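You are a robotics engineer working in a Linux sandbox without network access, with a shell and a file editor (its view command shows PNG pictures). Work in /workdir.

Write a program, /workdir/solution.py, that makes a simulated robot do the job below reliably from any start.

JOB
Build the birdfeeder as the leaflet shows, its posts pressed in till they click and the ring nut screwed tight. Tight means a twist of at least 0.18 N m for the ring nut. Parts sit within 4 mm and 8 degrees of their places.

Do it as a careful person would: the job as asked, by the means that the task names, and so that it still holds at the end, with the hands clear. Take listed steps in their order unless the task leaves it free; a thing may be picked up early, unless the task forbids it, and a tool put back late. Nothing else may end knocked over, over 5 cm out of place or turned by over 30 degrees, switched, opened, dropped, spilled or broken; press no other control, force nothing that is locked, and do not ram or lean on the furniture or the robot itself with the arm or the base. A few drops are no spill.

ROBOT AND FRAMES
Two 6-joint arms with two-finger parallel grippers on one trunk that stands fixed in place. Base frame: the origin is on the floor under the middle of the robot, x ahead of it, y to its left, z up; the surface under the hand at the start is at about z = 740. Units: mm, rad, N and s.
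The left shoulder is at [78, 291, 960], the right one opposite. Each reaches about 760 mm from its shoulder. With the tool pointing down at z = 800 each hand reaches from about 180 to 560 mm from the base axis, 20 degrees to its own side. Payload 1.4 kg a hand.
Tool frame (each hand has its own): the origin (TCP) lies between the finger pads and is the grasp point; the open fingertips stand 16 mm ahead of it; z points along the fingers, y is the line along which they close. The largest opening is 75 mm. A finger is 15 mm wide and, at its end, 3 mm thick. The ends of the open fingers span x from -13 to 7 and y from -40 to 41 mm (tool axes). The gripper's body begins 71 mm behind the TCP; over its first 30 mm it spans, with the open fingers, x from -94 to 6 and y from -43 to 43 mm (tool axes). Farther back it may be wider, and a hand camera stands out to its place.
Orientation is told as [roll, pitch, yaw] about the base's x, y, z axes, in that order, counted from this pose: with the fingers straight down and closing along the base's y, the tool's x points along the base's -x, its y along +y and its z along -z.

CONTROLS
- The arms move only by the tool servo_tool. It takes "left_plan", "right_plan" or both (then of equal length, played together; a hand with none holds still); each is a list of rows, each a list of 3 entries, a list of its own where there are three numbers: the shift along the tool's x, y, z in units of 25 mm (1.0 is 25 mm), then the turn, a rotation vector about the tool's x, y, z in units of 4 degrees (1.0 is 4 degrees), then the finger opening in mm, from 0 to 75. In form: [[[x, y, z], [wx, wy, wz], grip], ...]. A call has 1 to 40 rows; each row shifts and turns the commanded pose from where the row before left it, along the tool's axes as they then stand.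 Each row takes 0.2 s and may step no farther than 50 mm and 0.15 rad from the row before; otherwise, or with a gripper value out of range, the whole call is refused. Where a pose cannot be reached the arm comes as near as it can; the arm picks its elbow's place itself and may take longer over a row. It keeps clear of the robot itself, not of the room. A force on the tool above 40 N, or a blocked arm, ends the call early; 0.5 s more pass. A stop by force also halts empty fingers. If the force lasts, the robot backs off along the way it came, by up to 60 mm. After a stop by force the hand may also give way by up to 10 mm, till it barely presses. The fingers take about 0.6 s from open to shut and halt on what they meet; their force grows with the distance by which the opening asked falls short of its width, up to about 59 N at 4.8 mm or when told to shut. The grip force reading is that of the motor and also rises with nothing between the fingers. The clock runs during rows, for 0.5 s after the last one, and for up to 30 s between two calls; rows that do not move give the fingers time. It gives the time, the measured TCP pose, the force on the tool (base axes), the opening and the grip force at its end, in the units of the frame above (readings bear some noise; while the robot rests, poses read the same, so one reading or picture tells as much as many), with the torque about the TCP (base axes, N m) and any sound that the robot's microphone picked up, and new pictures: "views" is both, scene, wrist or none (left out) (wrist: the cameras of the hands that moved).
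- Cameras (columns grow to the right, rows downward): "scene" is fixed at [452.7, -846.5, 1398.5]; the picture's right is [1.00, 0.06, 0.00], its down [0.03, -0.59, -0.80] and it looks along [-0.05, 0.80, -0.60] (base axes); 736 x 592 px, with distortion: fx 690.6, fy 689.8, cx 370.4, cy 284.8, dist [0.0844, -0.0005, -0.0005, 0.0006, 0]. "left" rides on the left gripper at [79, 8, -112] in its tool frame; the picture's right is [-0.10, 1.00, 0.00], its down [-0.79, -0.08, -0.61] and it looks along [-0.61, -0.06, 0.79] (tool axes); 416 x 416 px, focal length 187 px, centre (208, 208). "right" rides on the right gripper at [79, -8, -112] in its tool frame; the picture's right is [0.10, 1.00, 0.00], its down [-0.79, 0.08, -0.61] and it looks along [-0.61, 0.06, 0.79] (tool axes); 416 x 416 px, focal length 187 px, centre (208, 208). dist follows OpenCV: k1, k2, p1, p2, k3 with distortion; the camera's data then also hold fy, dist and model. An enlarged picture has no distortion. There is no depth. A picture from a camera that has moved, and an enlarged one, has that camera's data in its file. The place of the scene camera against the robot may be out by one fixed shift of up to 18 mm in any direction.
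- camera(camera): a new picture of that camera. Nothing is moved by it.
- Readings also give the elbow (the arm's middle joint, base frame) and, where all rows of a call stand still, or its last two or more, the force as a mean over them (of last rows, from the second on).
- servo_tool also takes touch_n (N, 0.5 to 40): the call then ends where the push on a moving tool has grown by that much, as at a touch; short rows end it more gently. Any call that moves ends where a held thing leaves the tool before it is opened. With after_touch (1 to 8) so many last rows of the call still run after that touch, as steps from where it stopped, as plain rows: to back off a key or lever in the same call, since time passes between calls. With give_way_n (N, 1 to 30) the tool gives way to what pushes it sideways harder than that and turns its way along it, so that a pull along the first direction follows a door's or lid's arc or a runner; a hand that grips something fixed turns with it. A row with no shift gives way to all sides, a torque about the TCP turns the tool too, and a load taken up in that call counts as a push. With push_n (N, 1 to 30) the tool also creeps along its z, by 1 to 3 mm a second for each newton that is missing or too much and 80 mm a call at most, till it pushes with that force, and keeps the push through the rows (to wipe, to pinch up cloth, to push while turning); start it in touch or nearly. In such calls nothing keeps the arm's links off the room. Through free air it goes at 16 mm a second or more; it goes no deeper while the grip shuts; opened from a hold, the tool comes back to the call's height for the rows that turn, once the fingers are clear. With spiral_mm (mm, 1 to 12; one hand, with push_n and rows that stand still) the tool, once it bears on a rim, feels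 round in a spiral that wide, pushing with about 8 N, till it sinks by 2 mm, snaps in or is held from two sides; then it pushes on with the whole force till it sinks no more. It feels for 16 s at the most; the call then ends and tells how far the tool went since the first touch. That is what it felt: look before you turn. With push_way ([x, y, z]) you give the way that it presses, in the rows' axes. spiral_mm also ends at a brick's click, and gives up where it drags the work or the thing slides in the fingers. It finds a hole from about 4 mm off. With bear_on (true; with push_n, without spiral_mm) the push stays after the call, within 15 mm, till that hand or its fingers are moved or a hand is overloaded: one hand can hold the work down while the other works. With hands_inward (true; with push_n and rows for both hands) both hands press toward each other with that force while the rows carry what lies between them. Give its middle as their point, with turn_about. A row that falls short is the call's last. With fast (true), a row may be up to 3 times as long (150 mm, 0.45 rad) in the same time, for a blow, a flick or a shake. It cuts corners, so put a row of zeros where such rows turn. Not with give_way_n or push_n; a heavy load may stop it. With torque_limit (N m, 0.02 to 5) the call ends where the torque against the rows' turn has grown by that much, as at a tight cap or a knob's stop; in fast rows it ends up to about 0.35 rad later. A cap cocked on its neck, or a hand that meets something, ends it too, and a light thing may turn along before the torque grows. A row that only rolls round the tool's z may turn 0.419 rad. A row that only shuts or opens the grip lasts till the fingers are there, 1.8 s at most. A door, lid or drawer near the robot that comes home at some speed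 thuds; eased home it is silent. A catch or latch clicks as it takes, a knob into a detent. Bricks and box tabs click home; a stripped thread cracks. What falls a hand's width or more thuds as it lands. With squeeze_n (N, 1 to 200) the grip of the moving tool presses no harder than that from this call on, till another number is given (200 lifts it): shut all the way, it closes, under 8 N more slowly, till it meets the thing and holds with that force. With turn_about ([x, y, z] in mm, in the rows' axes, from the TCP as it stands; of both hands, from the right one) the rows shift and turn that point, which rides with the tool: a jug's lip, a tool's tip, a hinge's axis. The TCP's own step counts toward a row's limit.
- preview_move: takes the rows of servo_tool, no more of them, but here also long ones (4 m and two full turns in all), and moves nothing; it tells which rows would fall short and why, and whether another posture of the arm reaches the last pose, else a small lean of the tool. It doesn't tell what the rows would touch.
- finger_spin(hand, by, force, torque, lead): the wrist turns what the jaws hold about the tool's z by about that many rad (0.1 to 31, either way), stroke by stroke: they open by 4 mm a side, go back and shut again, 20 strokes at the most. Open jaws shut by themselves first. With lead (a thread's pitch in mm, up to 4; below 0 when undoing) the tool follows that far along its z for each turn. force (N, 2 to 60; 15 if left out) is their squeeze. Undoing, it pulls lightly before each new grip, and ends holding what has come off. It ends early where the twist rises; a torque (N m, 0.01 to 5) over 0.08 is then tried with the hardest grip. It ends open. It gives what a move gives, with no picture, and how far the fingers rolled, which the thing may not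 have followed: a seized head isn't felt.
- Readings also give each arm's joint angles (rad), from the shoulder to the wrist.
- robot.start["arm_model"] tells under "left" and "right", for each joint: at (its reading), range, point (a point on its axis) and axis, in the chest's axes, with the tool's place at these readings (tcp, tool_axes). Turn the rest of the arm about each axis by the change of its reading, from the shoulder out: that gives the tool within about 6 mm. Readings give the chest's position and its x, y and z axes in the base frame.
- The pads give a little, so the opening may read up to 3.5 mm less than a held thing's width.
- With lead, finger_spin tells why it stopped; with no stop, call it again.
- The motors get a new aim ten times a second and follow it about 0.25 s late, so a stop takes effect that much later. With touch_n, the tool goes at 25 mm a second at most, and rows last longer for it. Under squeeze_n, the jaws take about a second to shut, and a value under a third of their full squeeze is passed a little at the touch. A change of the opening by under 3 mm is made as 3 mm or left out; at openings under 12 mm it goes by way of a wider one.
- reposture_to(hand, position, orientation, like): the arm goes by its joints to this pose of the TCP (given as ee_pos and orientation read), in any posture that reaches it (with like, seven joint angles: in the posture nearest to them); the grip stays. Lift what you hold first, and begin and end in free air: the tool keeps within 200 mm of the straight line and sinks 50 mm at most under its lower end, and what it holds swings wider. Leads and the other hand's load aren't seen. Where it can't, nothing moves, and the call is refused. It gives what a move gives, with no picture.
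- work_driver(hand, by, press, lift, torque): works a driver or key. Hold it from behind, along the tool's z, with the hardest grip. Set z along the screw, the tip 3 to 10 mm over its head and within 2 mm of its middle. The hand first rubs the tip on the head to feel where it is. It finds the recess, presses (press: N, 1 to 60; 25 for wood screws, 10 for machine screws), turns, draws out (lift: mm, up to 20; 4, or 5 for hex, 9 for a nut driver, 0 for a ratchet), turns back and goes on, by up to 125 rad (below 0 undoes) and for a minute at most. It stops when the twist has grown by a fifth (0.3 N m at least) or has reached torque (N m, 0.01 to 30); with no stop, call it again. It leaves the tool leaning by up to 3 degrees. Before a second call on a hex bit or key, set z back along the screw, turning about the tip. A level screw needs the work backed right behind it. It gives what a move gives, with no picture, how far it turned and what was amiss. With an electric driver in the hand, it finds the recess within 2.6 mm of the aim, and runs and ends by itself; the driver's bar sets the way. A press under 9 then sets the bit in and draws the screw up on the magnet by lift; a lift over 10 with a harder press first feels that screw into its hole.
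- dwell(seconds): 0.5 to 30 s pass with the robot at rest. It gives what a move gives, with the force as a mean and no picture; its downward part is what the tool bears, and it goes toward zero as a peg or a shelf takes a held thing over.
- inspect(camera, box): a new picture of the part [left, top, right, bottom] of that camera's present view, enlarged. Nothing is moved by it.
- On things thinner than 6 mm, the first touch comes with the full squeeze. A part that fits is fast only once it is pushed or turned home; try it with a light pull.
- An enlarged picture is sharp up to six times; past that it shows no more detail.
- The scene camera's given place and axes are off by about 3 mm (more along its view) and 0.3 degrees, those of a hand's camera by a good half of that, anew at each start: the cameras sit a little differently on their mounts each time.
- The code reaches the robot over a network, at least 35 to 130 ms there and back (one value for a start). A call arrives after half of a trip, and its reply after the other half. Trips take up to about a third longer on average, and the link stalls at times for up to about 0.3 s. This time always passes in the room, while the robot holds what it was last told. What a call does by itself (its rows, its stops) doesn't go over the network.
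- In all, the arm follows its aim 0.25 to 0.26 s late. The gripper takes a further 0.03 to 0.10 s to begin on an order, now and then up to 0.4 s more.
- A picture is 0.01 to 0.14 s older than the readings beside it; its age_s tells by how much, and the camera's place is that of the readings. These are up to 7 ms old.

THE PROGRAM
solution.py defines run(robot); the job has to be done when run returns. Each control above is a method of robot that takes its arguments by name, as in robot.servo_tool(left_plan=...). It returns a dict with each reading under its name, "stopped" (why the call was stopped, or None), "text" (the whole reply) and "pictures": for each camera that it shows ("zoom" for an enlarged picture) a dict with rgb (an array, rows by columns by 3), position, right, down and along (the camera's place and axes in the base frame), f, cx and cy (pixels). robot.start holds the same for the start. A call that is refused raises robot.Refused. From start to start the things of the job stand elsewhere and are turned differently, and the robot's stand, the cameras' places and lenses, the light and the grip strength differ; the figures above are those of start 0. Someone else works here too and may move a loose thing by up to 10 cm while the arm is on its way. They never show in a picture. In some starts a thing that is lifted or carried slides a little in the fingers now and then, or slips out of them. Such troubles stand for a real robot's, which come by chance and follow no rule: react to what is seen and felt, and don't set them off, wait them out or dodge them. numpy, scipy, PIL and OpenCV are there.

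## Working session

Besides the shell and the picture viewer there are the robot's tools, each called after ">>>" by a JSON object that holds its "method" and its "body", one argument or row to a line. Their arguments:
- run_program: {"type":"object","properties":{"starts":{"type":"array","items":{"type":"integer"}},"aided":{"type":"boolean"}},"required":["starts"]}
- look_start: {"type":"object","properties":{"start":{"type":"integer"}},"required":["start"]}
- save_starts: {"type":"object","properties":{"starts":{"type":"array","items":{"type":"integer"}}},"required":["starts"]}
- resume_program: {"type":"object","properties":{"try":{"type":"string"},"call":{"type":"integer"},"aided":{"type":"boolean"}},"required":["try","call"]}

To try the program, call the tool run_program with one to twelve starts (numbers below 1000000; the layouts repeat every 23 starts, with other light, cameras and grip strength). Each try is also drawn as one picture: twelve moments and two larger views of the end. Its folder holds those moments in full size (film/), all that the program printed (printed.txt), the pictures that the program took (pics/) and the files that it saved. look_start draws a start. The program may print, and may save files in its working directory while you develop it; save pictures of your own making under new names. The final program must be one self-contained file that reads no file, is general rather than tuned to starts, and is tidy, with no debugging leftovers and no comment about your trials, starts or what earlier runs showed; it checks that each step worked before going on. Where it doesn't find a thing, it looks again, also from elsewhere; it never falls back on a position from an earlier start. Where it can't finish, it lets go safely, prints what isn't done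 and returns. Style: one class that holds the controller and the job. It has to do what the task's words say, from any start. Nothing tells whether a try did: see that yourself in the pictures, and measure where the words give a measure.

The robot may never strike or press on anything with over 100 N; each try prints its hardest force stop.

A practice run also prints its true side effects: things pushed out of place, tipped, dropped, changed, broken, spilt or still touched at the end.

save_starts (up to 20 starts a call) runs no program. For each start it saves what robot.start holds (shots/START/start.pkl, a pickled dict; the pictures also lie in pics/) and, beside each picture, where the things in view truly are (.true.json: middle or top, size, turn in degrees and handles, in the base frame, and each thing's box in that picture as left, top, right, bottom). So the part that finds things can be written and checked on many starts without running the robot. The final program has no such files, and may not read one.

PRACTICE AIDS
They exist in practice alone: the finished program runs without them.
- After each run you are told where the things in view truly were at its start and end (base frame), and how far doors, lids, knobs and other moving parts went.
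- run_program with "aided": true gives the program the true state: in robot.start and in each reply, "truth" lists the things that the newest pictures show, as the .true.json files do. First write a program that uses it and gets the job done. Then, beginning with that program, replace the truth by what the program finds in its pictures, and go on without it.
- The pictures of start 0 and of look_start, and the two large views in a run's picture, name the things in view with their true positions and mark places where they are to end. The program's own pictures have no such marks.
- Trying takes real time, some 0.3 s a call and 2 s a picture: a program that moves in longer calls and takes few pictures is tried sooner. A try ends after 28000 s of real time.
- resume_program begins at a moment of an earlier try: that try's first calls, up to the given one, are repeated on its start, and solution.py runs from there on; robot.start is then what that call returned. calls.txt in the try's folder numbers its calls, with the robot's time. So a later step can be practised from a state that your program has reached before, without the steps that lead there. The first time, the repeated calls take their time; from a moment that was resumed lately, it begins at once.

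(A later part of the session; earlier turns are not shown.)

```bash
cd /workdir && cat src/f_job.py
```

```text
    # ------------------------------------------------------------ measuring parts

    def measure(self, arm, thing):
        """Finds anew, from close by, where a thing is that is to be taken. If it is gone from there, looks for it."""
        body, middle = thing.holder or thing, SHAPES[thing.kind].middle
        shape, parts = self.whole(body)
        view = self.look_at(arm, body.kind, [body.pose], 10)
        view = shadowless(view) if thing.kind == 'nut' else view
        aloft = self.on_feeder(thing) or raised(body.kind, body.pose)
        tilt = 5 if aloft else {'nut': 14, 'rack': 1}.get(body.kind, 2)
        found = locate([view], shape, body.pose if aloft else rested(body.kind, body.pose),
                       (8, 8, 3, tilt, tilt, max(tilt, 6)), self.screens(*parts), carry(inv(body.pose) @ thing.pose, middle), 12)
        if thing.kind == 'nut' and not aloft:
            found = fit([view], shape, rested('nut', found.pose), (3, 3, 0.3, 0.3, 0.3, 3), self.screens(thing), 6)
        if found.quality > 0.55 and found.count > 25:
            self.move(body, found.pose)
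            if body is not thing:
                body, found = thing, locate([view], SHAPES[thing.kind], thing.pose, (0.5, 0.5, 0.5, 2, 2, 1),
                                            self.screens(thing), np.zeros(3), 1)
        if found.quality < 0.5 and found.seen > 40:
            if thing.grip is None and not self.on_feeder(thing):
                self.refind(body, arm)
            raise RuntimeError('the %s was not where it had been' % body.kind)

    def fit_feeder(self, view, spread, anchor, slide):
        """Fits the base, with the posts that are fast in it, to a view; slide is how many mm to search.
        For a load that goes on above the roof, it is the end of the rod that counts."""
        shape, parts = self.firm()
        loads = [(SHAPES[arm.load.kind], self.load_pose(arm)) for arm in self.arms if arm.load]
        found = locate([view], shape, self.base.pose, spread, self.screens(*parts) + loads, anchor, slide)
        if loads and shape.low[2] > RIM and slide < 10:
            end = fit([view], ROD_END, found.pose, (0.4, 0.4, 0.1, 0.1, 0.1, 0.1), self.screens(self.base) + loads, 0, anchor)
            found.pose = end.pose if end.quality > 0.55 and end.count > 12 else found.pose
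        return found

    def base_seen(self, arm, point):
        """Where this arm's camera has the base, with most care for a point in the base's frame."""
        points = np.array([(125 * i, 125 * j, 10) for i, j in CORNERS] + [point + (0, 0, 20)])
        found = self.fit_feeder(self.look(arm, carry(self.base.pose, points)), (10, 10, 4, 1.3, 1.3, 3), point, 18)
        if found.quality < 0.6 or found.count < 50:
            raise RuntimeError('the base was not where it had been')
        return found.pose

    def load_pose(self, arm):
        return self.tool(arm) @ inv(arm.load.grip)

    def close_up(self, arm, plan):
        """A picture of the load and of the guide below it."""
        points = np.vstack([carry(self.load_pose(plan.arm), np.vstack(hulls(SHAPES[plan.thing.kind]))),
                            carry(self.base.pose, plan.mouth - (0, 0, 20))])
        if plan.thing.kind == 'roof':
            points = np.vstack([points, carry(self.base.pose, [(90 * i, 90 * j, 0) for i, j in CORNERS])])
        return self.look(arm, padded(points, 12))

    def fit_load(self, plan, view, start, spread, usual, reaches=NEAR):
        """Fits the load's pose in the tool's frame to a view. Where the quality falls short of the usual one,
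        the load may have slid or swung between the fingers."""
        back, shape = inv(self.tool(plan.arm)), SHAPES[plan.thing.kind]
        view = Record(**{**vars(view), 'camera': back @ view.camera, 'balls': placed_balls(back, view.balls)})
        screens, anchor = [(other, back @ where) for other, where in self.standing()], plan.grip[:3, 3]
        best = first = fit([view], shape, start, spread, screens, 0, anchor, reaches)
        for k in range(90):
            slide, swing, enough = (2.3 * k ** 0.5, 0.1, usual - 0.07) if k < 50 else (k % 7, 0.7, min(usual - 0.07, 0.62))
            if first.seen < 25 or best.quality > enough:
                break
            slid = (shift(slide * cos(2.4 * k), 0, slide * sin(2.4 * k)) @ about(1, swing * sin(1.7 * k)) @ start
                    @ about(2, radians(3 * spread[3]) * sin(2.9 * k)))
            best = max(best, fit([view], shape, slid, spread, screens, 6, anchor, FAR), key=worth)
        best = best if worth(best) > 1.15 * worth(first) else first
        return best if best.quality > 0.5 and best.count > 15 else fit([], shape, start, spread, anchor=anchor)

    def squared(self, plan, load):
        """A pose of the load in the tool's frame, without what the flat pads don't allow. A round part may roll."""
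        anchor = shift(*plan.grip[:3, 3])
        planned = inv(plan.grip) @ anchor
        step = gap(planned, load @ anchor)
        roll = about(2, step[3:] @ load[:3, 2] * (KINDS[plan.thing.kind].play > 1))
        return nudged(planned, step * (1, 0, 1, 0, 1, 0), planned[:3, 3]) @ inv(anchor) @ roll

    def note_grip(self, plan, grip):
        """Notes how the load is held. A round part needn't be turned back for having rolled."""
        if len(KINDS[plan.thing.kind].turns) == len(ROUND):
            plan.place = plan.place @ about(2, yaw_of(plan.thing.grip @ inv(grip)))
        plan.thing.grip = grip

    def side_view(self, plan):
        """The other hand's picture of the load, placed by the feeder in it, and the fit that places it."""
        view = self.close_up(self.other(plan.arm), plan)
        view.camera = self.base.pose @ plan.eye
        found = self.fit_feeder(view, (1.5, 1.5, 1, 0.15, 0.15, 0.5), plan.mouth, 4)
        if found.quality < 0.5:
            found = self.fit_feeder(view, (5, 5, 3, 1, 1, 2), plan.mouth, 12)
        if found.quality < 0.45:
            raise RuntimeError('the feeder is not where it had been')
        plan.eye = inv(found.pose) @ view.camera
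        view.camera = self.base.pose @ plan.eye
        return view, found

    def measure_load(self, plan):
        """Finds how the load stands to its place. Each hand's camera tells what lies across its line of sight."""
        arm, thing, play = plan.arm, plan.thing, KINDS[plan.thing.kind].play
        own, tool, start = self.close_up(arm, plan), self.tool(arm), self.squared(plan, inv(thing.grip))
        base = self.fit_feeder(own, (2.5, 2.5, 2, 0.2, 0.2, 0.5), plan.mouth, 5)
        if base.quality < (0.45 if base.count >= 20 else 0.7) or base.count < 6 or thing.kind == 'roof':
            if base.seen > 80 and thing.kind != 'roof':
                raise RuntimeError('the feeder is not where it had been')
            base = fit([], SHAPES['base'], self.base.pose, (6, 6, 4, 0.5, 0.5, 0.5), anchor=plan.mouth)
        self.move(self.base, base.pose)
        spread, loose = (2.5, 0.3, 2.5, play, 2, play), (5, 5, 5, 1 + play, 3, 1 + play)
        held = self.fit_load(plan, own, start, spread, plan.usual[0], CLOSE if plan.gauged else NEAR)
        if plan.eye is None:
            if not plan.gauged or norm(gap(start, held.pose)[:3]) > 4:
                self.note_grip(plan, inv(held.pose))
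            plan.usual[0] = max(held.quality, 0.7)
            return
        side, placing = self.side_view(plan)
        seen = self.fit_load(plan, side, start if plan.gauged else self.squared(plan, held.pose), loose, plan.usual[1])
        if not seen.count and (not held.count or not base.count):
            raise RuntimeError('the %s cannot be seen in the hand' % thing.kind)
        foot = (tool @ held.pose)[:3, 3]
        bias = np.diag(np.r_[[0.3] * 3, radians([play] * 3)] ** 2)
        of_base, of_eye = doubt_at(base, foot), doubt_at(placing, foot) + depth_doubt(side, foot, 3) + bias

        def joint(near, far):
            of_load, miss = doubt_at(near, foot, tool) + depth_doubt(own, foot, 1.5), gap(tool @ near.pose, tool @ far.pose)
            pull = np.linalg.solve(of_base + of_load + of_eye + doubt_at(far, foot, tool), miss) * bool(far.count)
            return Record(base=nudged(base.pose, -of_base @ pull, foot), load=nudged(tool @ near.pose, of_load @ pull, foot),
                          value=1.3 * worth(near) / (worth(held) + 1) + worth(far) / (worth(seen) + 1) - pull @ miss / 30,
                          discord=pull @ miss, qualities=[max(near.quality, 0.7), max(far.quality, 0.7)])

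        options = [joint(held, seen)]
        if options[0].discord > 8:
            ray = unit(held.pose[:3, 3] - arm.mount[:3, 3])
            options += [joint(self.fit_load(plan, own, self.squared(plan, pose), spread, 0, CLOSE), seen)
                        for pose in (start, seen.pose, inv(tool) @ options[0].load)]
            options += [joint(held, self.fit_load(plan, side, shift(*ray * depth) @ held.pose, loose, 0, CLOSE))
                        for depth in range(-6, 7, 2)]
        best = max(options, key=lambda option: option.value)
        self.move(self.base, best.base)
        self.note_grip(plan, inv(best.load) @ tool)
        plan.gauged, plan.usual = True, best.qualities
        if norm((thing.grip - plan.grip)[:3, 3]) > 20:
            raise RuntimeError('the %s cannot be seen in the hand' % thing.kind)

    def lookouts(self, plan, height):
        """Poses of the other hand from which it sees the load from the side at this height, the best first."""
        arm, eye, kind = plan.arm, self.other(plan.arm), KINDS[plan.thing.kind]
        shape, where = SHAPES[plan.thing.kind], self.base.pose @ shift(z=height) @ plan.place
        tools = np.array([self.goal(plan, height) for height in (height, plan.release, kind.clear + 25)])
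        if merit(arm.model, tools[:1], plan.width, self.obstacles())[0] == -np.inf:
            return []
        balls = arm_balls(arm.model, joints_for(arm.model, tools), hand_balls(arm.side, plan.width))
        own = unit(where[:3, 3] - (tools[0] @ arm.mount)[:3, 3])
        gazes = self.gazes(eye, where[:3, 3], (260, 310, 370, 440), range(-10, 80, 12), (-0.6, 0, 0.6), alone=True)
        steepness = 0.3 if plan.mouth[2] < POST_TOP else 0
        values, lens, others = np.zeros(len(gazes)), self.lens(eye), np.vstack(balls)
        for k, tool in enumerate(gazes):
            mine = arm_balls(eye.model, joints_for(eye.model, tool), hand_balls(eye.side, 75))
            room = (cdist(mine[:, :3], others[:, :3]) - mine[:, 3:] - others[:, 3]).min()
            view = Record(**{**vars(lens), 'camera': tool @ eye.mount}, balls=balls[0], rgb=np.zeros((PICTURE, PICTURE)))
            ray = where[:3, 3] - view.camera[:3, 3]
            angle = norm(np.cross(unit(ray), own))
            if room > 25 and unit(ray)[2] < -steepness and angle > 0.4:
                seen = len(samples(view, shape, where, self.standing())[0])
                values[k] = min(room / 25 - 1, 1) * (seen > 20) * seen * angle * np.sqrt(np.hypot(*ray[:2])) / norm(ray)
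        return gazes[np.argsort(-values)[:np.count_nonzero(values)]]

    def watch(self, plan, gazes):
        """Brings the other hand to the first of the poses from which it can make out the base."""
        eye = self.other(plan.arm)
        for tool in self.random.permutation(gazes[:20])[:3] if self.failures else gazes[:12:4]:
            try:
                self.travel(eye, tool)
                plan.eye = inv(self.base_seen(eye, plan.mouth)) @ self.lens(eye).camera
                return
            except RuntimeError:
                continue
        if len(gazes) and self.failures < 3:
            raise RuntimeError('the %s cannot be watched' % plan.thing.kind)
        self.park(eye)

    # ------------------------------------------------------------ taking and placing

    def plan(self, things, places, kind=None, bonus=0, without=(), arms=None):
        """The best way to take one of the things and to bring it to one of the places in the base's frame."""
        best = Record(value=-np.inf, thing=None)
        for thing, arm in product(things, arms or self.arms):
            obstacles, ways = self.obstacles(None, thing, *without), ways_to_take(thing.kind, thing.pose, not kind)
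            taking = pick_merits(arm.model, ways, thing.kind, thing.pose,
                                 obstacles if thing.grip is None else self.obstacles(arm, thing))
            good = np.flatnonzero(taking > -np.inf)
            if len(good) and len(places):
                placing, release = place_merits(arm.model, ways.grips[good], ways.widths[good],
                                                self.base.pose @ places, obstacles, kind)
                value = taking[good, None] + placing + bonus + self.whim((len(good), 1))
                i, j = np.unravel_index(value.argmax(), value.shape)
                if value[i, j] > best.value:
                    best = Record(value=value[i, j], thing=thing, arm=arm, pick=ways.picks[good[i]], place=places[j],
                                  grip=ways.grips[good[i]], width=ways.widths[good[i]], opening=ways.openings[good[i]],
                                  release=release[i, j], relay=kind is None)
        return best

    def whim(self, size):
        """Chance values that grow with the setbacks, so that a way that failed isn't chosen again and again."""
        return 0.7 * self.failures * self.random.normal(size=size)

    def free_spots(self, thing, aloft=False):
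        """Poses in the base's frame where the thing could lie as it lay, or be held upright in the air."""
        shape, rest = SHAPES[thing.kind], np.eye(4)
        if not aloft:
            rest = rested(thing.kind, thing.pose if thing.pose[2, 2] < 0.7 else rest)
        rest = shift(*-carry(rest, shape.middle) * (1, 1, aloft)) @ rest
        heights, ideal = ((150, 210), (340, 60)) if aloft else ((10,), (380, 250))
        spots = np.array(list(product(range(260, 561, 50), range(-520, 521, 65), TABLE + np.array(heights))))
        others = self.standing(thing) + [(SHAPES['base'], shift(-self.too_far()) @ self.base.pose)]
        room = np.min([distance(other, carry(inv(where), spots)) for other, where in others], 0)
        spots = spots[room > norm(carry(rest, np.vstack(hulls(shape)))[:, :2], axis=1).max() + 32]
        spots = spots[np.argsort(norm(np.abs(spots[:, :2]) - ideal, axis=1))[:16]] * (1, 1, aloft)
        return (inv(self.base.pose) @ shift(*spots.T)[:, None] @ yaws(360, 30) @ rest).reshape(-1, 4, 4)

    def stopovers(self, thing, places, carrier):
        """Poses to which an arm may bring the thing so that it can be taken on to one of the places, and how well.
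        A perch or a post that has fallen over is passed to the other hand in the air."""
        aloft, obstacles = fallen(thing), self.obstacles(None, thing)
        spots = self.free_spots(thing, aloft)
        ways, onward = ways_to_take(thing.kind, self.base.pose @ spots[0]), np.full(len(spots), -np.inf)
        for arm in [self.other(carrier)] if aloft else self.arms:
            placing = place_merits(arm.model, ways.grips, ways.widths, self.base.pose @ places, obstacles,
                                   thing.kind)[0].max(1) - ways.costs
            good = np.argsort(-placing)[:min(np.isfinite(placing).sum(), 40)]
            taking = place_merits(arm.model, ways.picks[good], ways.widths[good] + 5, self.base.pose @ spots, obstacles)[0]
            onward = np.maximum(onward, (taking + placing[good, None]).max(0, initial=-np.inf))
        good = np.argsort(-onward)[:np.isfinite(onward).sum()]
        return spots[good], onward[good]

    def approach(self, plan):
        """Brings the open fingers round the thing. Returns the pose that they were meant to reach."""
        arm, thing = plan.arm, plan.thing
        arm.opening = plan.opening
        above = headroom(thing.kind, thing.pose, thing.pose @ plan.pick)
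        self.travel(arm, shift(z=max(above + 15, HOVER)) @ thing.pose @ plan.pick)
        for attempt in range(5):
            self.measure(arm, thing)
            tool = thing.pose @ plan.pick
            if attempt and norm((tool - self.tool(arm))[:2, 3]) < 1.5 + 0.5 * attempt:
                break
            if not attempt:
                self.reach(arm, shift(z=above + 9) @ tool, 12)
            self.step(arm, shift(z=above) @ tool, 12 if attempt else 0, 0.9)
        if above > 16:
            self.step(arm, shift(z=8) @ tool)
        tips = carry(tool, [(7, 0, 16), (-6, 0, 16)])[:, 2].min()
        if tips < TABLE + 3:
            self.step(arm, shift(z=TABLE - 1 - tips) @ tool)
        for _ in range(3):
            if (self.tool(arm) - tool)[2, 3] > 1.2:
                self.step(arm, tool)
        return tool

    def grasp(self, plan):
        arm, thing = plan.arm, plan.thing
        tool = self.approach(plan)
        self.set_fingers(arm, 0, 12 if thing.kind == 'cup' else 200)
        self.play(arm, [arm.aim] * 2)
        if not self.holding(plan):
            thing.lost = thing.holder is None and thing.grip is None and not self.on_feeder(thing)
            raise RuntimeError('the %s was not gripped well' % thing.kind)
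        thing.grip = plan.grip @ shift(*(inv(tool) @ self.tool(arm))[:3, 3] * (1, 0, 1))
        self.task, plan.source, thing.holder = plan, thing.holder, None
        arm.load, self.other(arm).load = thing, None
        thing.takes += 1

    def take(self, plan):
        arm = plan.arm
        self.park(self.other(arm))
        self.grasp(plan)
        above = shift(z=HOVER + KINDS[plan.thing.kind].clear * self.on_feeder(plan.thing)) @ self.tool(arm)
        if self.glide(arm, shift(z=18) @ arm.aim, 6) or self.reach(arm, above) or not self.holding(plan):
            raise RuntimeError('the %s did not come up with the hand' % plan.thing.kind)

    def hand_over(self, plan):
        """Holds the load out, and takes it with the other hand."""
        giver, taker, thing = plan.arm, self.other(plan.arm), plan.thing
        self.park(taker)
        self.travel(giver, self.goal(plan, 0))
        thing.pose = self.load_pose(giver)
        onward = self.plan([thing], np.vstack(self.places(thing.kind)), thing.kind, arms=[taker])
        if not onward.thing:
            raise RuntimeError('the other hand cannot take the %s' % thing.kind)
        self.grasp(onward)
        self.set_fingers(giver, plan.width + 12)
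        self.reach(giver, self.tool(giver) @ shift(z=-60), 10)

    def holding(self, plan):
        return max(plan.width - 4.5, 1) < self.width(plan.arm) < plan.width + 3

    def goal(self, plan, height):
        """The tool's pose with the load so high above its place."""
        return self.base.pose @ shift(z=height) @ plan.place @ plan.thing.grip

    def offset(self, plan):
        """Where the load's foot is, from its place, in the base's axes."""
        return (inv(self.base.pose) @ self.load_pose(plan.arm) - plan.place)[:3, 3]

    def line_up(self, plan):
        """Brings the load over its guide, and the other hand to where it sees both from the side."""
        arm, kind = plan.arm, KINDS[plan.thing.kind]
        plan.mouth = carry(plan.place, (0, 0, SHAPES[plan.thing.kind].low[2] + kind.mouth))
        plan.eye, plan.gauged, plan.usual, plan.clicks = None, False, [0.95, 0.95], self.clicks
        self.park(self.other(arm))
        for height in (kind.mouth + 5, kind.clear + 50, kind.clear + 110):
            gazes = self.lookouts(plan, height)
            if len(gazes):
                break
        self.travel(arm, self.goal(plan, max(height * bool(len(gazes)), kind.clear + 20)))
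        if not self.holding(plan):
            raise RuntimeError('the %s has left the hand' % plan.thing.kind)
        if plan.thing.kind != 'roof':
            self.move(self.base, self.base_seen(arm, plan.mouth))
        self.watch(plan, gazes)
        self.measure_load(plan)
        joints = joints_for(arm.model, self.goal(plan, plan.release))
        if clearance(arm_balls(arm.model, joints[None], hand_balls(arm.side, plan.width)), self.obstacles()) < -4:
            raise RuntimeError('the %s has swung in the hand' % plan.thing.kind)
        if height > kind.clear + 20:
            plan.eye = None
        arm.free_height = self.goal(plan, kind.clear + 20)[2, 3]
        self.step(arm, self.goal(plan, kind.mouth + 9))
        self.measure_load(plan)

    def aim_at_mouth(self, plan, aside):
        """Brings the load, by sight, to just above the mouth of its guide, or so far aside from it."""
        for attempt in range(10):
            if not self.holding(plan):
                raise RuntimeError('the %s has left the hand' % plan.thing.kind)
            self.measure_load(plan)
            if norm((self.offset(plan) - aside)[:2]) < 0.8 + 0.15 * attempt:
                return
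            goal = shift(*self.base.pose[:3, :3] @ aside) @ self.goal(plan, KINDS[plan.thing.kind].mouth + 2.5)
            self.step(plan.arm, goal, 12, 0.8)
        raise RuntimeError('the %s cannot be held over its place' % plan.thing.kind)

    def enter(self, plan):
        """Brings the load into the mouth of its guide. If it keeps meeting the edge, tries in a spiral round it."""
        arm, kind = plan.arm, KINDS[plan.thing.kind]
        self.step(arm, self.goal(plan, kind.mouth + 2.5))
        for misses in range(13):
            self.aim_at_mouth(plan, 0.85 * max(misses - 2, 0) ** 0.5 * np.array([cos(2.4 * misses), sin(2.4 * misses), 0]))
            aim = arm.aim
            self.glide(arm, shift(z=kind.inside - 2.5 - self.offset(plan)[2]) @ aim, 5, touch_n=8)
            if self.offset(plan)[2] < kind.inside:
                return
            self.play(arm, [shift(z=height) @ aim for height in (12, 12, 6, 0)])
        raise RuntimeError('the %s does not go in' % plan.thing.kind)

    def lower(self, plan):
        """Slides the load down its guide, to where it is let go, and rocks it where it catches.
        The roof is always rocked, so that its boss drops into the frame."""
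        arm, kind = plan.arm, plan.thing.kind
        lag = joints_for(arm.plain, arm.aim) - joints_for(arm.model, self.goal(plan, self.offset(plan)[2]))

        def aims(height, sway, turn):
            loads = np.array([shift(sway * sin(a), sway * sin(2 * a), height) @ plan.place @ about(2, turn * sin(a))
                              for a in np.linspace(0, 2 * pi, 13)])
            return links(arm.plain, joints_for(arm.model, self.base.pose @ loads @ plan.thing.grip) + lag)[3]

        def home():
            slack = 5 if kind == 'post' or attempt > 3 else 2
            return self.clicks > plan.clicks or self.offset(plan)[2] < plan.release + slack

        for attempt in range(6):
            self.glide(arm, aims(plan.release - 2 - 1.5 * attempt, 0, 0)[0], 6, touch_n=12)
            if kind == 'roof' or not home():
                self.play(arm, aims(self.offset(plan)[2] - 3, 0 if home() else 2 + attempt / 2,
                                    radians(KINDS[kind].play + 1)))
            if not self.holding(plan):
                break
            if home():
                return
        raise RuntimeError('the %s does not slide home' % kind)

    def press(self, plan):
        """Presses the load down till there has been a further click, and keeps the soft wrist from swerving."""
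        arm, start = plan.arm, plan.arm.aim
        for _ in range(9):
            step = winding(arm.model, self.joints(arm), self.load_pose(arm)[:3, 3], (0, 0, -4))
            step += self.lack(arm, self.goal(plan, self.offset(plan)[2])) * (0, 0, 0, 0.7, 0.7, 0.7)
            if self.clicks > plan.clicks or self.creep(arm, step):
                break
        self.glide(arm, start, 5)
        return self.clicks > plan.clicks

    def let_go(self, plan):
        arm, thing, kind = plan.arm, plan.thing, KINDS[plan.thing.kind]
        away = self.goal(plan, HOVER if plan.relay else kind.clear + 20)
        self.set_fingers(arm, max(plan.width + 7, 40 if plan.relay else kind.berth))
        self.play(arm, [arm.aim] * 2)
        arm.load, thing.grip, thing.pose = None, None, self.base.pose @ plan.place
        thing.holder = None if plan.relay else self.base
        self.reach(arm, away, 12)

    def glances(self, plan, shape):
        """Pictures of a part in its seat: from where the hands are, then from elsewhere."""
        thing, corners = plan.thing, np.vstack(hulls(shape))
        yield self.look(plan.arm, padded(carry(thing.pose, corners), 14))
        if plan.eye is not None:
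            view = self.look(self.other(plan.arm), padded(carry(thing.pose, corners), 14))
            yield Record(**{**vars(view), 'camera': self.base.pose @ plan.eye})
        for arm in plan.arm, self.other(plan.arm):
            self.park(self.other(arm))
            if self.face(arm, carry(thing.pose, (0, 0, shape.high[2] + 8)), (240, 290, 340), 10):
                if thing.kind != 'roof':
                    self.move(self.base, self.base_seen(arm, plan.place[:3, 3]))
                yield self.look(arm, padded(carry(thing.pose, corners), 14))

    def confirm(self, plan):
        """Makes sure that a part that was let go sits in its place. If it sits askew, or is a post
        that hasn't clicked, it is noted as loose, to be taken again."""
        thing, sights = plan.thing, []
        shape = BARREL if thing.kind == 'nut' else SHAPES[thing.kind]
        for view in self.glances(plan, shape):
            tight, wide = (locate([view], shape, thing.pose, spread, self.standing(thing), shape.middle, slide)
                           for spread, slide in (((2, 2, 2, 1, 1, 1), 3), ((8, 8, 8, 8, 8, 8), 15)))
            found = wide if worth(wide) > 1.3 * worth(tight) else tight
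            found.home = (thing.kind != 'post' and norm(found.pivot - carry(thing.pose, shape.middle)) < 6
                          and norm(gap(thing.pose, found.pose)[3:]) < radians(3.5))
            if found.quality > 0.6 and found.count >= 15:
                if found.home and found.quality > 0.73:
                    return
                sights.append(found)
        best = max(sights, key=lambda sight: sight.quality, default=None)
        if not best and self.strayed(thing):
            raise RuntimeError('the %s did not stay in its place' % thing.kind)
        if best and not best.home and thing.takes < 5 and not KINDS[thing.kind].drop:
            thing.pose, thing.holder = best.pose, None
            if self.plan([thing], plan.place @ KINDS[thing.kind].turns, thing.kind).thing:
                raise RuntimeError('the %s does not sit well' % thing.kind)
            thing.pose, thing.holder = self.base.pose @ plan.place, self.base
        if not best or not best.home:
            self.flaws.append('a %s may not sit well in its place' % thing.kind)

    def set_down(self, plan):
        """Lays the load on the table."""
        self.travel(plan.arm, self.goal(plan, HOVER))
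        self.reach(plan.arm, self.goal(plan, 14), 12)
        self.step(plan.arm, self.goal(plan, 6))
        self.step(plan.arm, self.goal(plan, 0))
        self.let_go(plan)
```

```bash
cd /workdir && for s in 80 86 87 88 89; do echo == $s; grep "RAISED\|left the tool\|DROP" runs/068_start$s/log.txt | cut -c1-170 | head -14; done
```

```text
== 80
[148 300s 313w] DROP cone 0.7 [ 376.4    53.32 1008.18] base [409.8   17.55]
[153 304s 317w] line_up RAISED the left arm was stopped on its way
[153 304s 317w] line_up RAISED the left arm was stopped on its way
[153 304s 317w] install RAISED the left arm was stopped on its way
[243 446s 522w] DROP post 0.69 [ 508.69 -117.35  873.73] base [410.2   16.71]
[248 451s 526w] line_up RAISED the right arm was stopped on its way
[248 451s 526w] line_up RAISED the right arm was stopped on its way
[248 451s 526w] install RAISED the right arm was stopped on its way
[265 490s 595w] grasp RAISED the post was not gripped well
[265 490s 595w] take RAISED the post was not gripped well
[265 490s 595w] install RAISED the post was not gripped well
[281 512s 632w] grasp RAISED the post was not gripped well
[281 512s 632w] take RAISED the post was not gripped well
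[281 512s 632w] install RAISED the post was not gripped well
== 86
[160 303s 331w] DROP cone 0.36 [495.85  97.56 893.83] base [476.4    6.99]
[165 308s 334w] line_up RAISED the left arm was stopped on its way
[165 308s 334w] line_up RAISED the left arm was stopped on its way
[165 308s 334w] install RAISED the left arm was stopped on its way
[270 478s 546w] take RAISED the cone did not come up with the hand
[270 478s 546w] install RAISED the cone did not come up with the hand
[281 497s 597w] line_up RAISED the cone has swung in the hand
[281 497s 597w] line_up RAISED the cone has swung in the hand
[281 497s 597w] install RAISED the cone has swung in the hand
[289 523s 628w] line_up RAISED the base was not where it had been
[289 523s 628w] line_up RAISED the base was not where it had been
[289 523s 628w] install RAISED the base was not where it had been
[334 622s 830w] DROP post 0.31 [ 538.5  -330.17  962.24] base [470.79  -5.41]
[339 627s 835w] line_up RAISED the right arm was stopped on its way
== 87
[170 271s 305w] DROP cone 0.77 [516.69 154.01 972.51] base [510.13  83.77]
[175 276s 308w] line_up RAISED the left arm was stopped on its way
[175 276s 308w] line_up RAISED the left arm was stopped on its way
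[175 276s 308w] install RAISED the left arm was stopped on its way
[271 470s 758w] DROP post 0.26 [543.69 226.53 875.1 ] base [516.26  78.74]
[276 474s 761w] line_up RAISED the left arm was stopped on its way
[276 474s 761w] line_up RAISED the left arm was stopped on its way
[276 474s 761w] install RAISED the left arm was stopped on its way
[311 561s 974w] install RAISED the post cannot be brought to its place
[318 568s 1013w] install RAISED the post cannot be brought to its place
[325 584s 1046w] install RAISED the post cannot be brought to its place
[332 600s 1082w] install RAISED the post cannot be brought to its place
[339 616s 1117w] install RAISED the post cannot be brought to its place
[346 630s 1157w] install RAISED the post cannot be brought to its place
== 88
[195 367s 419w] DROP post 0.43 [ 546.5  -272.63  939.91] base [438.46  -0.83]
[200 372s 423w] line_up RAISED the right arm was stopped on its way
[200 372s 423w] line_up RAISED the right arm was stopped on its way
[200 372s 423w] install RAISED the right arm was stopped on its way
[235 456s 618w] install RAISED the post cannot be brought to its place
[250 494s 712w] install RAISED the post cannot be brought to its place
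[284 592s 932w] install RAISED the post cannot be brought to its place
[299 630s 1012w] install RAISED the post cannot be brought to its place
[313 668s 1095w] install RAISED the post cannot be brought to its place
[347 759s 1235w] install RAISED the post cannot be brought to its place
== 89
[322 529s 701w] DROP post 0.15 [ 514.36 -166.38  791.39] base [424.76  21.5 ]
[327 534s 704w] line_up RAISED the right arm was stopped on its way
[327 534s 704w] line_up RAISED the right arm was stopped on its way
[327 534s 704w] install RAISED the right arm was stopped on its way
[346 578s 817w] grasp RAISED the post was not where it had been
[346 578s 817w] take RAISED the post was not where it had been
[346 578s 817w] install RAISED the post was not where it had been
[385 657s 982w] enter RAISED the right hand is held back
[385 657s 982w] install RAISED the right hand is held back
[424 726s 1170w] enter RAISED the right hand met something
[424 726s 1170w] install RAISED the right hand met something
[431 746s 1215w] set_down RAISED the right arm was stopped on its way
[431 746s 1215w] install RAISED the right arm was stopped on its way
[478 862s 1372w] grasp RAISED the post was not where it had been
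```

```bash
cd /workdir && cat src/d_plan.py
```

```text
# ---------------------------------------------------------------- planning

HOVER, FARTHEST, RIM_OPENING, STROKE_OPENING, TWIST = 50, 595, 38.0, 50.0, 0.36
PAD = np.array(list(product(np.linspace(-6, 7, 14), np.linspace(-6, 16, 23))))
LINE_OF_SIGHT = np.linspace((68, 0, -95, 4), (20, 0, -22, 14), 7)
ROUND = radians(np.arange(0, 360, 15))
TILTS = radians([-35, -25, -12, 0, 12, 24, 35, 45, 55, 65, 78, 90])


def opening_for(width):
    return np.clip(width + 12.0, 25, 75)


def pinch(point, headings, width, depth, cost=0.0, lean=0.0, skew=0.0, slope=0.0, upward=(-2, 2), rough=False):
    """Ways to close the fingers on a point of a part, along lines with these headings and this slope.
    Fingers that come with a lean or a skew turn the part square to themselves. upward bounds the rise of the
    tool's x in the part's frame. A rough pinch is only good for laying the part elsewhere."""
    return [Record(point=np.array(point, float), across=unit(np.array([cos(a), sin(a), slope])), width=width,
                   opening=opening_for(width + 36 * abs(skew)), askew=about(2, skew) @ about(0, lean), depth=depth,
                   cost=cost, upward=upward, rough=rough) for a in headings]


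def kind_of(pinches, turns, mouth, clear=0.0, drop=0.0, throat=4.0, play=0.4, berth=0.0):
    """How a part is held, and the turns that leave it alike. Heights above its seat: where it meets
    its guide, where it is clear of the feeder, and from where it may slide home by itself. play is how many
    degrees it may roll between the pads, and berth the least opening with which the fingers rise clear of it."""
    return Record(pinches=sum(pinches, []), turns=about(2, np.array(turns)), mouth=mouth,
                  clear=max(clear, mouth), drop=drop, inside=mouth - throat, play=play, berth=berth)


QUARTERS, HALVES, ACROSS = ROUND[::6], ROUND[::12], ROUND[6::12]
SEAT = Record(cone=FLOOR, post=FLOOR, pane=FLOOR + 15, cup=FLOOR, perch=FLOOR, frame=FLOOR + POST_SHOULDER,
              roof=FLOOR + POST_SHOULDER + 6, washer=206.5, nut=217.2)
WASHER_TOP = SEAT.washer + 5
ROD_END = shape_of(lathe(0, 0, SEAT.washer, ROD_TOP - 0.8, 2.72, 2.72, 30))
CROWN = joined(shape_of(lathe(0, 0, SEAT.washer, ROD_TOP, 2.72, 2.72, 14), circle(0, 0, ROD_TOP, 2.2, 8)),
               (SHAPES['roof'], shift(z=SEAT.roof)))
CAPPED_CROWN = joined(CROWN, (SHAPES['washer'], shift(z=SEAT.washer)))
KINDS = {
    'cone': kind_of([pinch((0, 0, 34.5), ROUND, 18, 7)], ROUND, ROD_TOP - SEAT.cone, drop=130),
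    'post': kind_of([pinch((0, 0, 112), QUARTERS, 18, 13), pinch((0, 0, 131.3), ROUND, 10, 4.6, 3)]
                    + [pinch((0, 0, z), QUARTERS, 18, 6, abs(z - 50) / 20 - 8, rough=True) for z in range(10, 75, 12)],
                    QUARTERS, SOCKET_TOP - SEAT.post),
    'pane': kind_of([pinch((x, 0, 96), ACROSS, 3, 12, abs(x) / 20) for x in (-28, -14, 0, 14, 28)]
                    + [pinch((x, 0, z), ACROSS, 3, 12, 3) for x in (-28, 28) for z in (66, 81)], HALVES,
                    FLOOR + POST_TOP - SEAT.pane, drop=70, throat=14.5),
    'cup': kind_of([pinch((0, 0, 25), ROUND, 39, 9), pinch((0, 0, 25), ROUND, 39, 6, 2)],
                   ROUND, RING_TOP - SEAT.cup, RIM - SEAT.cup, throat=4.5, play=1.5),
    'perch': kind_of([pinch((x, 0, 36), ACROSS, 12, 8, abs(x) / 20 + 12 * abs(sin(2 * lean)), lean)
                      for x in (-40, -20, 0, 20, 40) for lean in radians([0, 14, -14, 28, -28])]
                     + [pinch((x, 0, 36), ACROSS, 12, 8, 16, lean, skew)
                        for x in (-25, 0, 25) for lean in radians([0, 20, -20]) for skew in radians([30, -30])]
                     + [pinch((15 * i, 0, 36), [0], 12, 5.2, slope=1e3 * j) for i, j in CORNERS],
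                     HALVES, RIM - SEAT.perch),
    'frame': kind_of([pinch((44.5 * cos(a) - x * sin(a), 44.5 * sin(a) + x * cos(a), 6), HALVES + a, 29, 5,
                            abs(x) / 10) for a in QUARTERS for x in (-14, 0, 14)],
                     QUARTERS, POST_TOP - POST_SHOULDER, ROD_TOP - SEAT.frame),
    'roof': kind_of([pinch((0, 0, 56.5), ROUND, 29, 9)], QUARTERS, ROD_TOP - SEAT.roof, throat=12, play=3),
    'washer': kind_of([pinch((0, 0, 2.5), ROUND, 26, 2.5)], ROUND, ROD_TOP - SEAT.washer),
    'nut': kind_of([pinch((0, 0, 7), ROUND, 17.7, 6.5, upward=(0.5, 2)), pinch((0, 0, EYE + 3), ACROSS, 6.2, 9),
                    pinch((0, 0, 2.5), ROUND, 17.7, 5.5, 1, upward=(-2, -0.5), rough=True),
                    pinch((0, 0, 21.5), [0], 43, 6, 6, slope=1e3, rough=True),
                    pinch((0, 0, 21.5), [0], 43, 6, 6, slope=-1e3, rough=True)]
                   + [pinch((0, 0, EYE), HALVES, 28.8, 6, 6 + 8 * abs(slope), slope=slope, rough=True)
                      for slope in (-0.75, -0.55, -0.3, 0, 0.3, 0.55, 0.75)],
                   ROUND, ROD_TOP - SEAT.nut, throat=3, play=1.5, berth=STROKE_OPENING),
}


def seats(kind):
    """Where the parts of a kind belong, in the base's frame."""
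    places = {'post': [about(2, a) @ shift(45, 45) for a in QUARTERS],
              'pane': [about(2, a) @ shift(0, 45) for a in QUARTERS],
              'perch': [about(2, a) @ shift(0, 107) for a in QUARTERS],
              'cup': [shift(79 * k, -79) for k in SIGNS]}.get(kind, [np.eye(4)])
    return [place @ shift(z=getattr(SEAT, kind)) for place in places]


def pad_poses(below, above):
    """Tool poses, one for each tilt, whose pads reach so far below the origin and lie evenly about it."""
    frames = about(1, pi - TILTS)
    ahead, up = (frames[:, k, (0, 2)] @ PAD.T for k in (0, 2))
    lowest = up.min(1)
    touching = up <= lowest[:, None] + below + above
    return shift(-(ahead * touching).sum(1) / touching.sum(1), 0, -lowest - below) @ frames


RIM_GRIPS = np.vstack([about(2, side) @ shift(x, 107, RIM - 4) @ about(2, turn) @ pad_poses(5, 4)[2:9]
                       for side in QUARTERS for x in (-78, 0, 78) for turn in HALVES])


def ways_to_take(kind, where, rough=False):
    """Tool poses for taking a part that lies at where, with the fingertips kept above what it lies on,
    and the grips that come of them; both in the part's frame. The hand leans to the faces of a post or a pane."""
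    rows, floor = [], underside(kind, where)
    for way in KINDS[kind].pinches:
        point, across = carry(where, way.point), where[:3, :3] @ way.across
        sloping = abs(across[2]) > (0.2 if way.rough else 0.135)
        if way.rough <= rough and (not sloping or kind in RACK_PLACES and abs(across[2]) < 0.75):
            tools = about(0, np.arcsin(across[2] * sloping)) @ pad_poses(min(way.depth, point[2] - floor - 0.8), way.depth)
            square_on = inv(where) @ shift(*point) @ about(2, np.arctan2(-across[0], across[1]))
            rows += [(pick, grip, way.width, way.opening, way.cost + abs(tilt - 0.15) * 2)
                     for pick, grip, tilt in zip(square_on @ way.askew @ tools, square_on @ tools, TILTS)
                     if way.upward[0] < grip[2, 0] < way.upward[1]]
    picks, grips, widths, openings, costs = (np.array([row[k] for row in rows], float) for k in range(5))
    return Record(picks=picks.reshape(-1, 4, 4), grips=grips.reshape(-1, 4, 4), widths=widths, openings=openings, costs=costs)


def clearance(balls, obstacles, enough=30.0):
    """For each set of balls, how near it comes to the table or to a (shape, pose) obstacle."""
    points, radii = balls[..., :3].reshape(-1, 3), balls[..., 3].ravel()
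    room = np.minimum(points[:, 2] - radii - TABLE + np.where(radii < 5, 10, 0), enough)
    for shape, where in obstacles:
        reach = np.abs(where[:3, :3]) @ (shape.high - shape.low) / 2 + enough
        near = np.arange(len(points))
        for axis, middle in zip((1, 0, 2), carry(where, shape.middle)[[1, 0, 2]]):
            near = near[np.abs(points[near, axis] - middle) < reach[axis] + radii[near]]
        if len(near):
            room[near] = np.minimum(room[near], distance(shape, carry(inv(where), points[near])) - radii[near])
    return room.reshape(balls.shape[:-1]).min(-1)


def merit(model, tools, openings, obstacles, enough=7.0):
    """How well the arm can stand at tool poses: up to enough, and -inf where it can't."""
    rows = np.c_[tools.reshape(-1, 16), np.broadcast_to(openings, tools.shape[:-2]).ravel()]
    joints = joints_for(model, tools.reshape(-1, 4, 4))
    spare, out = leeway(joints), np.full(len(rows), -np.inf)
    usable = np.flatnonzero(spare > 0.09)
    _, first, same = np.unique(np.round(rows[usable] @ np.sqrt(np.arange(2, 19)), 5),
                               return_index=True, return_inverse=True)
    first = usable[first]
    for opening in np.unique(rows[first, 16]):
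        chosen = first[rows[first, 16] == opening]
        for part in np.array_split(chosen, len(chosen) // 300 + 1):
            out[part] = clearance(arm_balls(model, joints[part], hand_balls(model.side, opening)), obstacles, enough)
    out[usable] = out[first][same]
    stretch = np.maximum(norm(rows[:, (3, 7)] - model.root[:2, 3], axis=1) - 400, 0)
    strain = 16 * np.maximum(0.3 - spare, 0) + 15 * np.maximum(0.8 - joints[:, 2], 0) + 0.012 * stretch
    return np.where(out > 1, out - strain, -np.inf).reshape(tools.shape[:-2])


def headroom(kind, where, tools):
    """How far tool poses must be raised for the fingertips to be clear above the part."""
    tips = carry(tools, [(7, 0, 16), (-6, 0, 16)])[..., 2].min(-1)
    return carry(where, np.vstack(hulls(SHAPES[kind])))[:, 2].max() + 7 - tips


def pick_merits(model, ways, kind, where, obstacles):
    """How well the arm can take a part that lies at where, and lift it, in each of the ways."""
    tools, openings = shift(z=4 * raised(kind, where)) @ where @ ways.picks, ways.openings
    value = merit(model, tools, openings, obstacles + [(SHAPES[kind], where)], 4) + 3
    for heights in np.linspace(0, np.maximum(headroom(kind, where, tools) + 15, HOVER), 4):
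        good = np.isfinite(value)
        value[good] = np.minimum(value[good], merit(model, (shift(z=heights) @ tools)[good], openings[good], obstacles))
    eyes = (shift(z=HOVER) @ tools @ shift(79, 0, -112))[:, :3, 3]
    return value - ways.costs - 6 * hidden(CHEST, carry(where, SHAPES[kind].middle), eyes, 8)


def place_merits(model, grips, widths, goals, obstacles, kind=None):
    """For each grip and goal, the merit of coming down to it, and the height to let go at.
    The goals are the seats of a kind of part, or else places on the table."""
    hover, drop, berth = (KINDS[kind].clear + 20, KINDS[kind].drop, KINDS[kind].berth) if kind else (HOVER, 0, 0)
    tools = goals[None] @ grips[:, None]
    openings = np.broadcast_to(np.maximum(widths[:, None] + 7.0, berth), tools.shape[:2])
    value = np.full(tools.shape[:2], np.inf)
    best, release = -value, np.zeros_like(value)
    for height in np.linspace(hover, 0, int(hover // 14) + 2):
        good = value > -np.inf
        value[good] = np.minimum(value[good], merit(model, shift(z=height) @ tools[good], openings[good], obstacles))
        if height <= drop:
            better = value - height / 10 > best
            best[better], release[better] = value[better] - height / 10, height
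    if kind and np.isfinite(best).any():
        good = np.isfinite(best)
        sight = placed_balls(shift(z=KINDS[kind].mouth) @ tools[good], LINE_OF_SIGHT)
        best[good] += np.clip(clearance(sight, obstacles, 0), -12, 0) / 2
    return best, release


def widest_stroke(model, foot, obstacles):
    """The worth of the best clockwise stroke round the ring of the nut on the rod, and its tool poses from
    the nut's foot. The camera should stay above the nut."""
    tools = yaws(360, 5)[::-1, None] @ shift(z=EYE) @ pad_poses(8, 8)
    value = np.minimum(*(merit(model, shift(*foot + (0, 0, z)) @ tools, STROKE_OPENING, obstacles) for z in (0, 8)))
    value = np.minimum.accumulate([np.roll(value, -k, 0) for k in range(31)]) + np.arange(31)[:, None, None]
    value -= 20 * np.maximum(TILTS - radians(55), 0)
    length, first, tilt = np.unravel_index(value.argmax(), value.shape)
    return value.max(), np.roll(tools[:, tilt], -first, 0)[:length + 1]


def parking(side):
    return shift(250, 440 * side, 1030) @ pointing(0.4 * side, 0.25)


def route(model, start, goal, tool_balls, obstacles, random):
    """Corner points of a way through the joints' space that keeps clear of things, or None."""
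    def room(joints):
        return clearance(arm_balls(model, joints, tool_balls), obstacles, 16)

    ends = np.array([start, goal])
    at_ends = room(ends)

    def clear(joints):
        away = norm((joints[:, None] - ends) * LEVERS, axis=2)
        return room(joints) >= np.minimum((at_ends - np.maximum(0.35 * at_ends, 1) + 0.12 * away).min(1), 15)

    def passable(a, b):
        return clear(np.linspace(a, b, int(norm((b - a) * LEVERS) / 9) + 2)).all()

    if passable(start, goal):
        return ends
    tools = links(model, ends)[3]
    nodes = [ends] + [joints_for(model, away) for step in (25, 60, 110, 170)
                      for away in (shift(z=step) @ tools, tools @ shift(z=-step))]
    nodes.append(joints_for(model, parking(model.side)))
    for count, spread in ((0, 0), (20, 60), (60, 100), (150, 150)):
        between = start + np.outer(random.uniform(-0.2, 1.2, count).clip(0, 1), goal - start) - (0, 0.25, 0.15, 0, 0, 0)
        nodes.append(between + random.normal(size=(count, 6)) * spread / np.maximum(LEVERS, 300))
        points = np.vstack(nodes)[2:].clip(LOW + 0.09, HIGH - 0.09)
        points = np.vstack([ends, points[clear(points)]])
        cost = norm((points[:, None] - points) * LEVERS, axis=2) + 20
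        proven = set()
        for _ in range(250):
            before = dijkstra(cost, indices=1, return_predecessors=True)[1]
            way = [0]
            while way[-1] > 1 or way == [0]:
                way.append(before[way[-1]])
            if way[-1] < 0:
                break
            for edge in zip(way, way[1:]):
                if edge not in proven and not passable(*points[list(edge)]):
                    cost[edge] = cost[edge[::-1]] = np.inf
                    cost[list(edge)] += 10
                    break
                proven.add(edge)
            else:
                return points[way]
    return None
```

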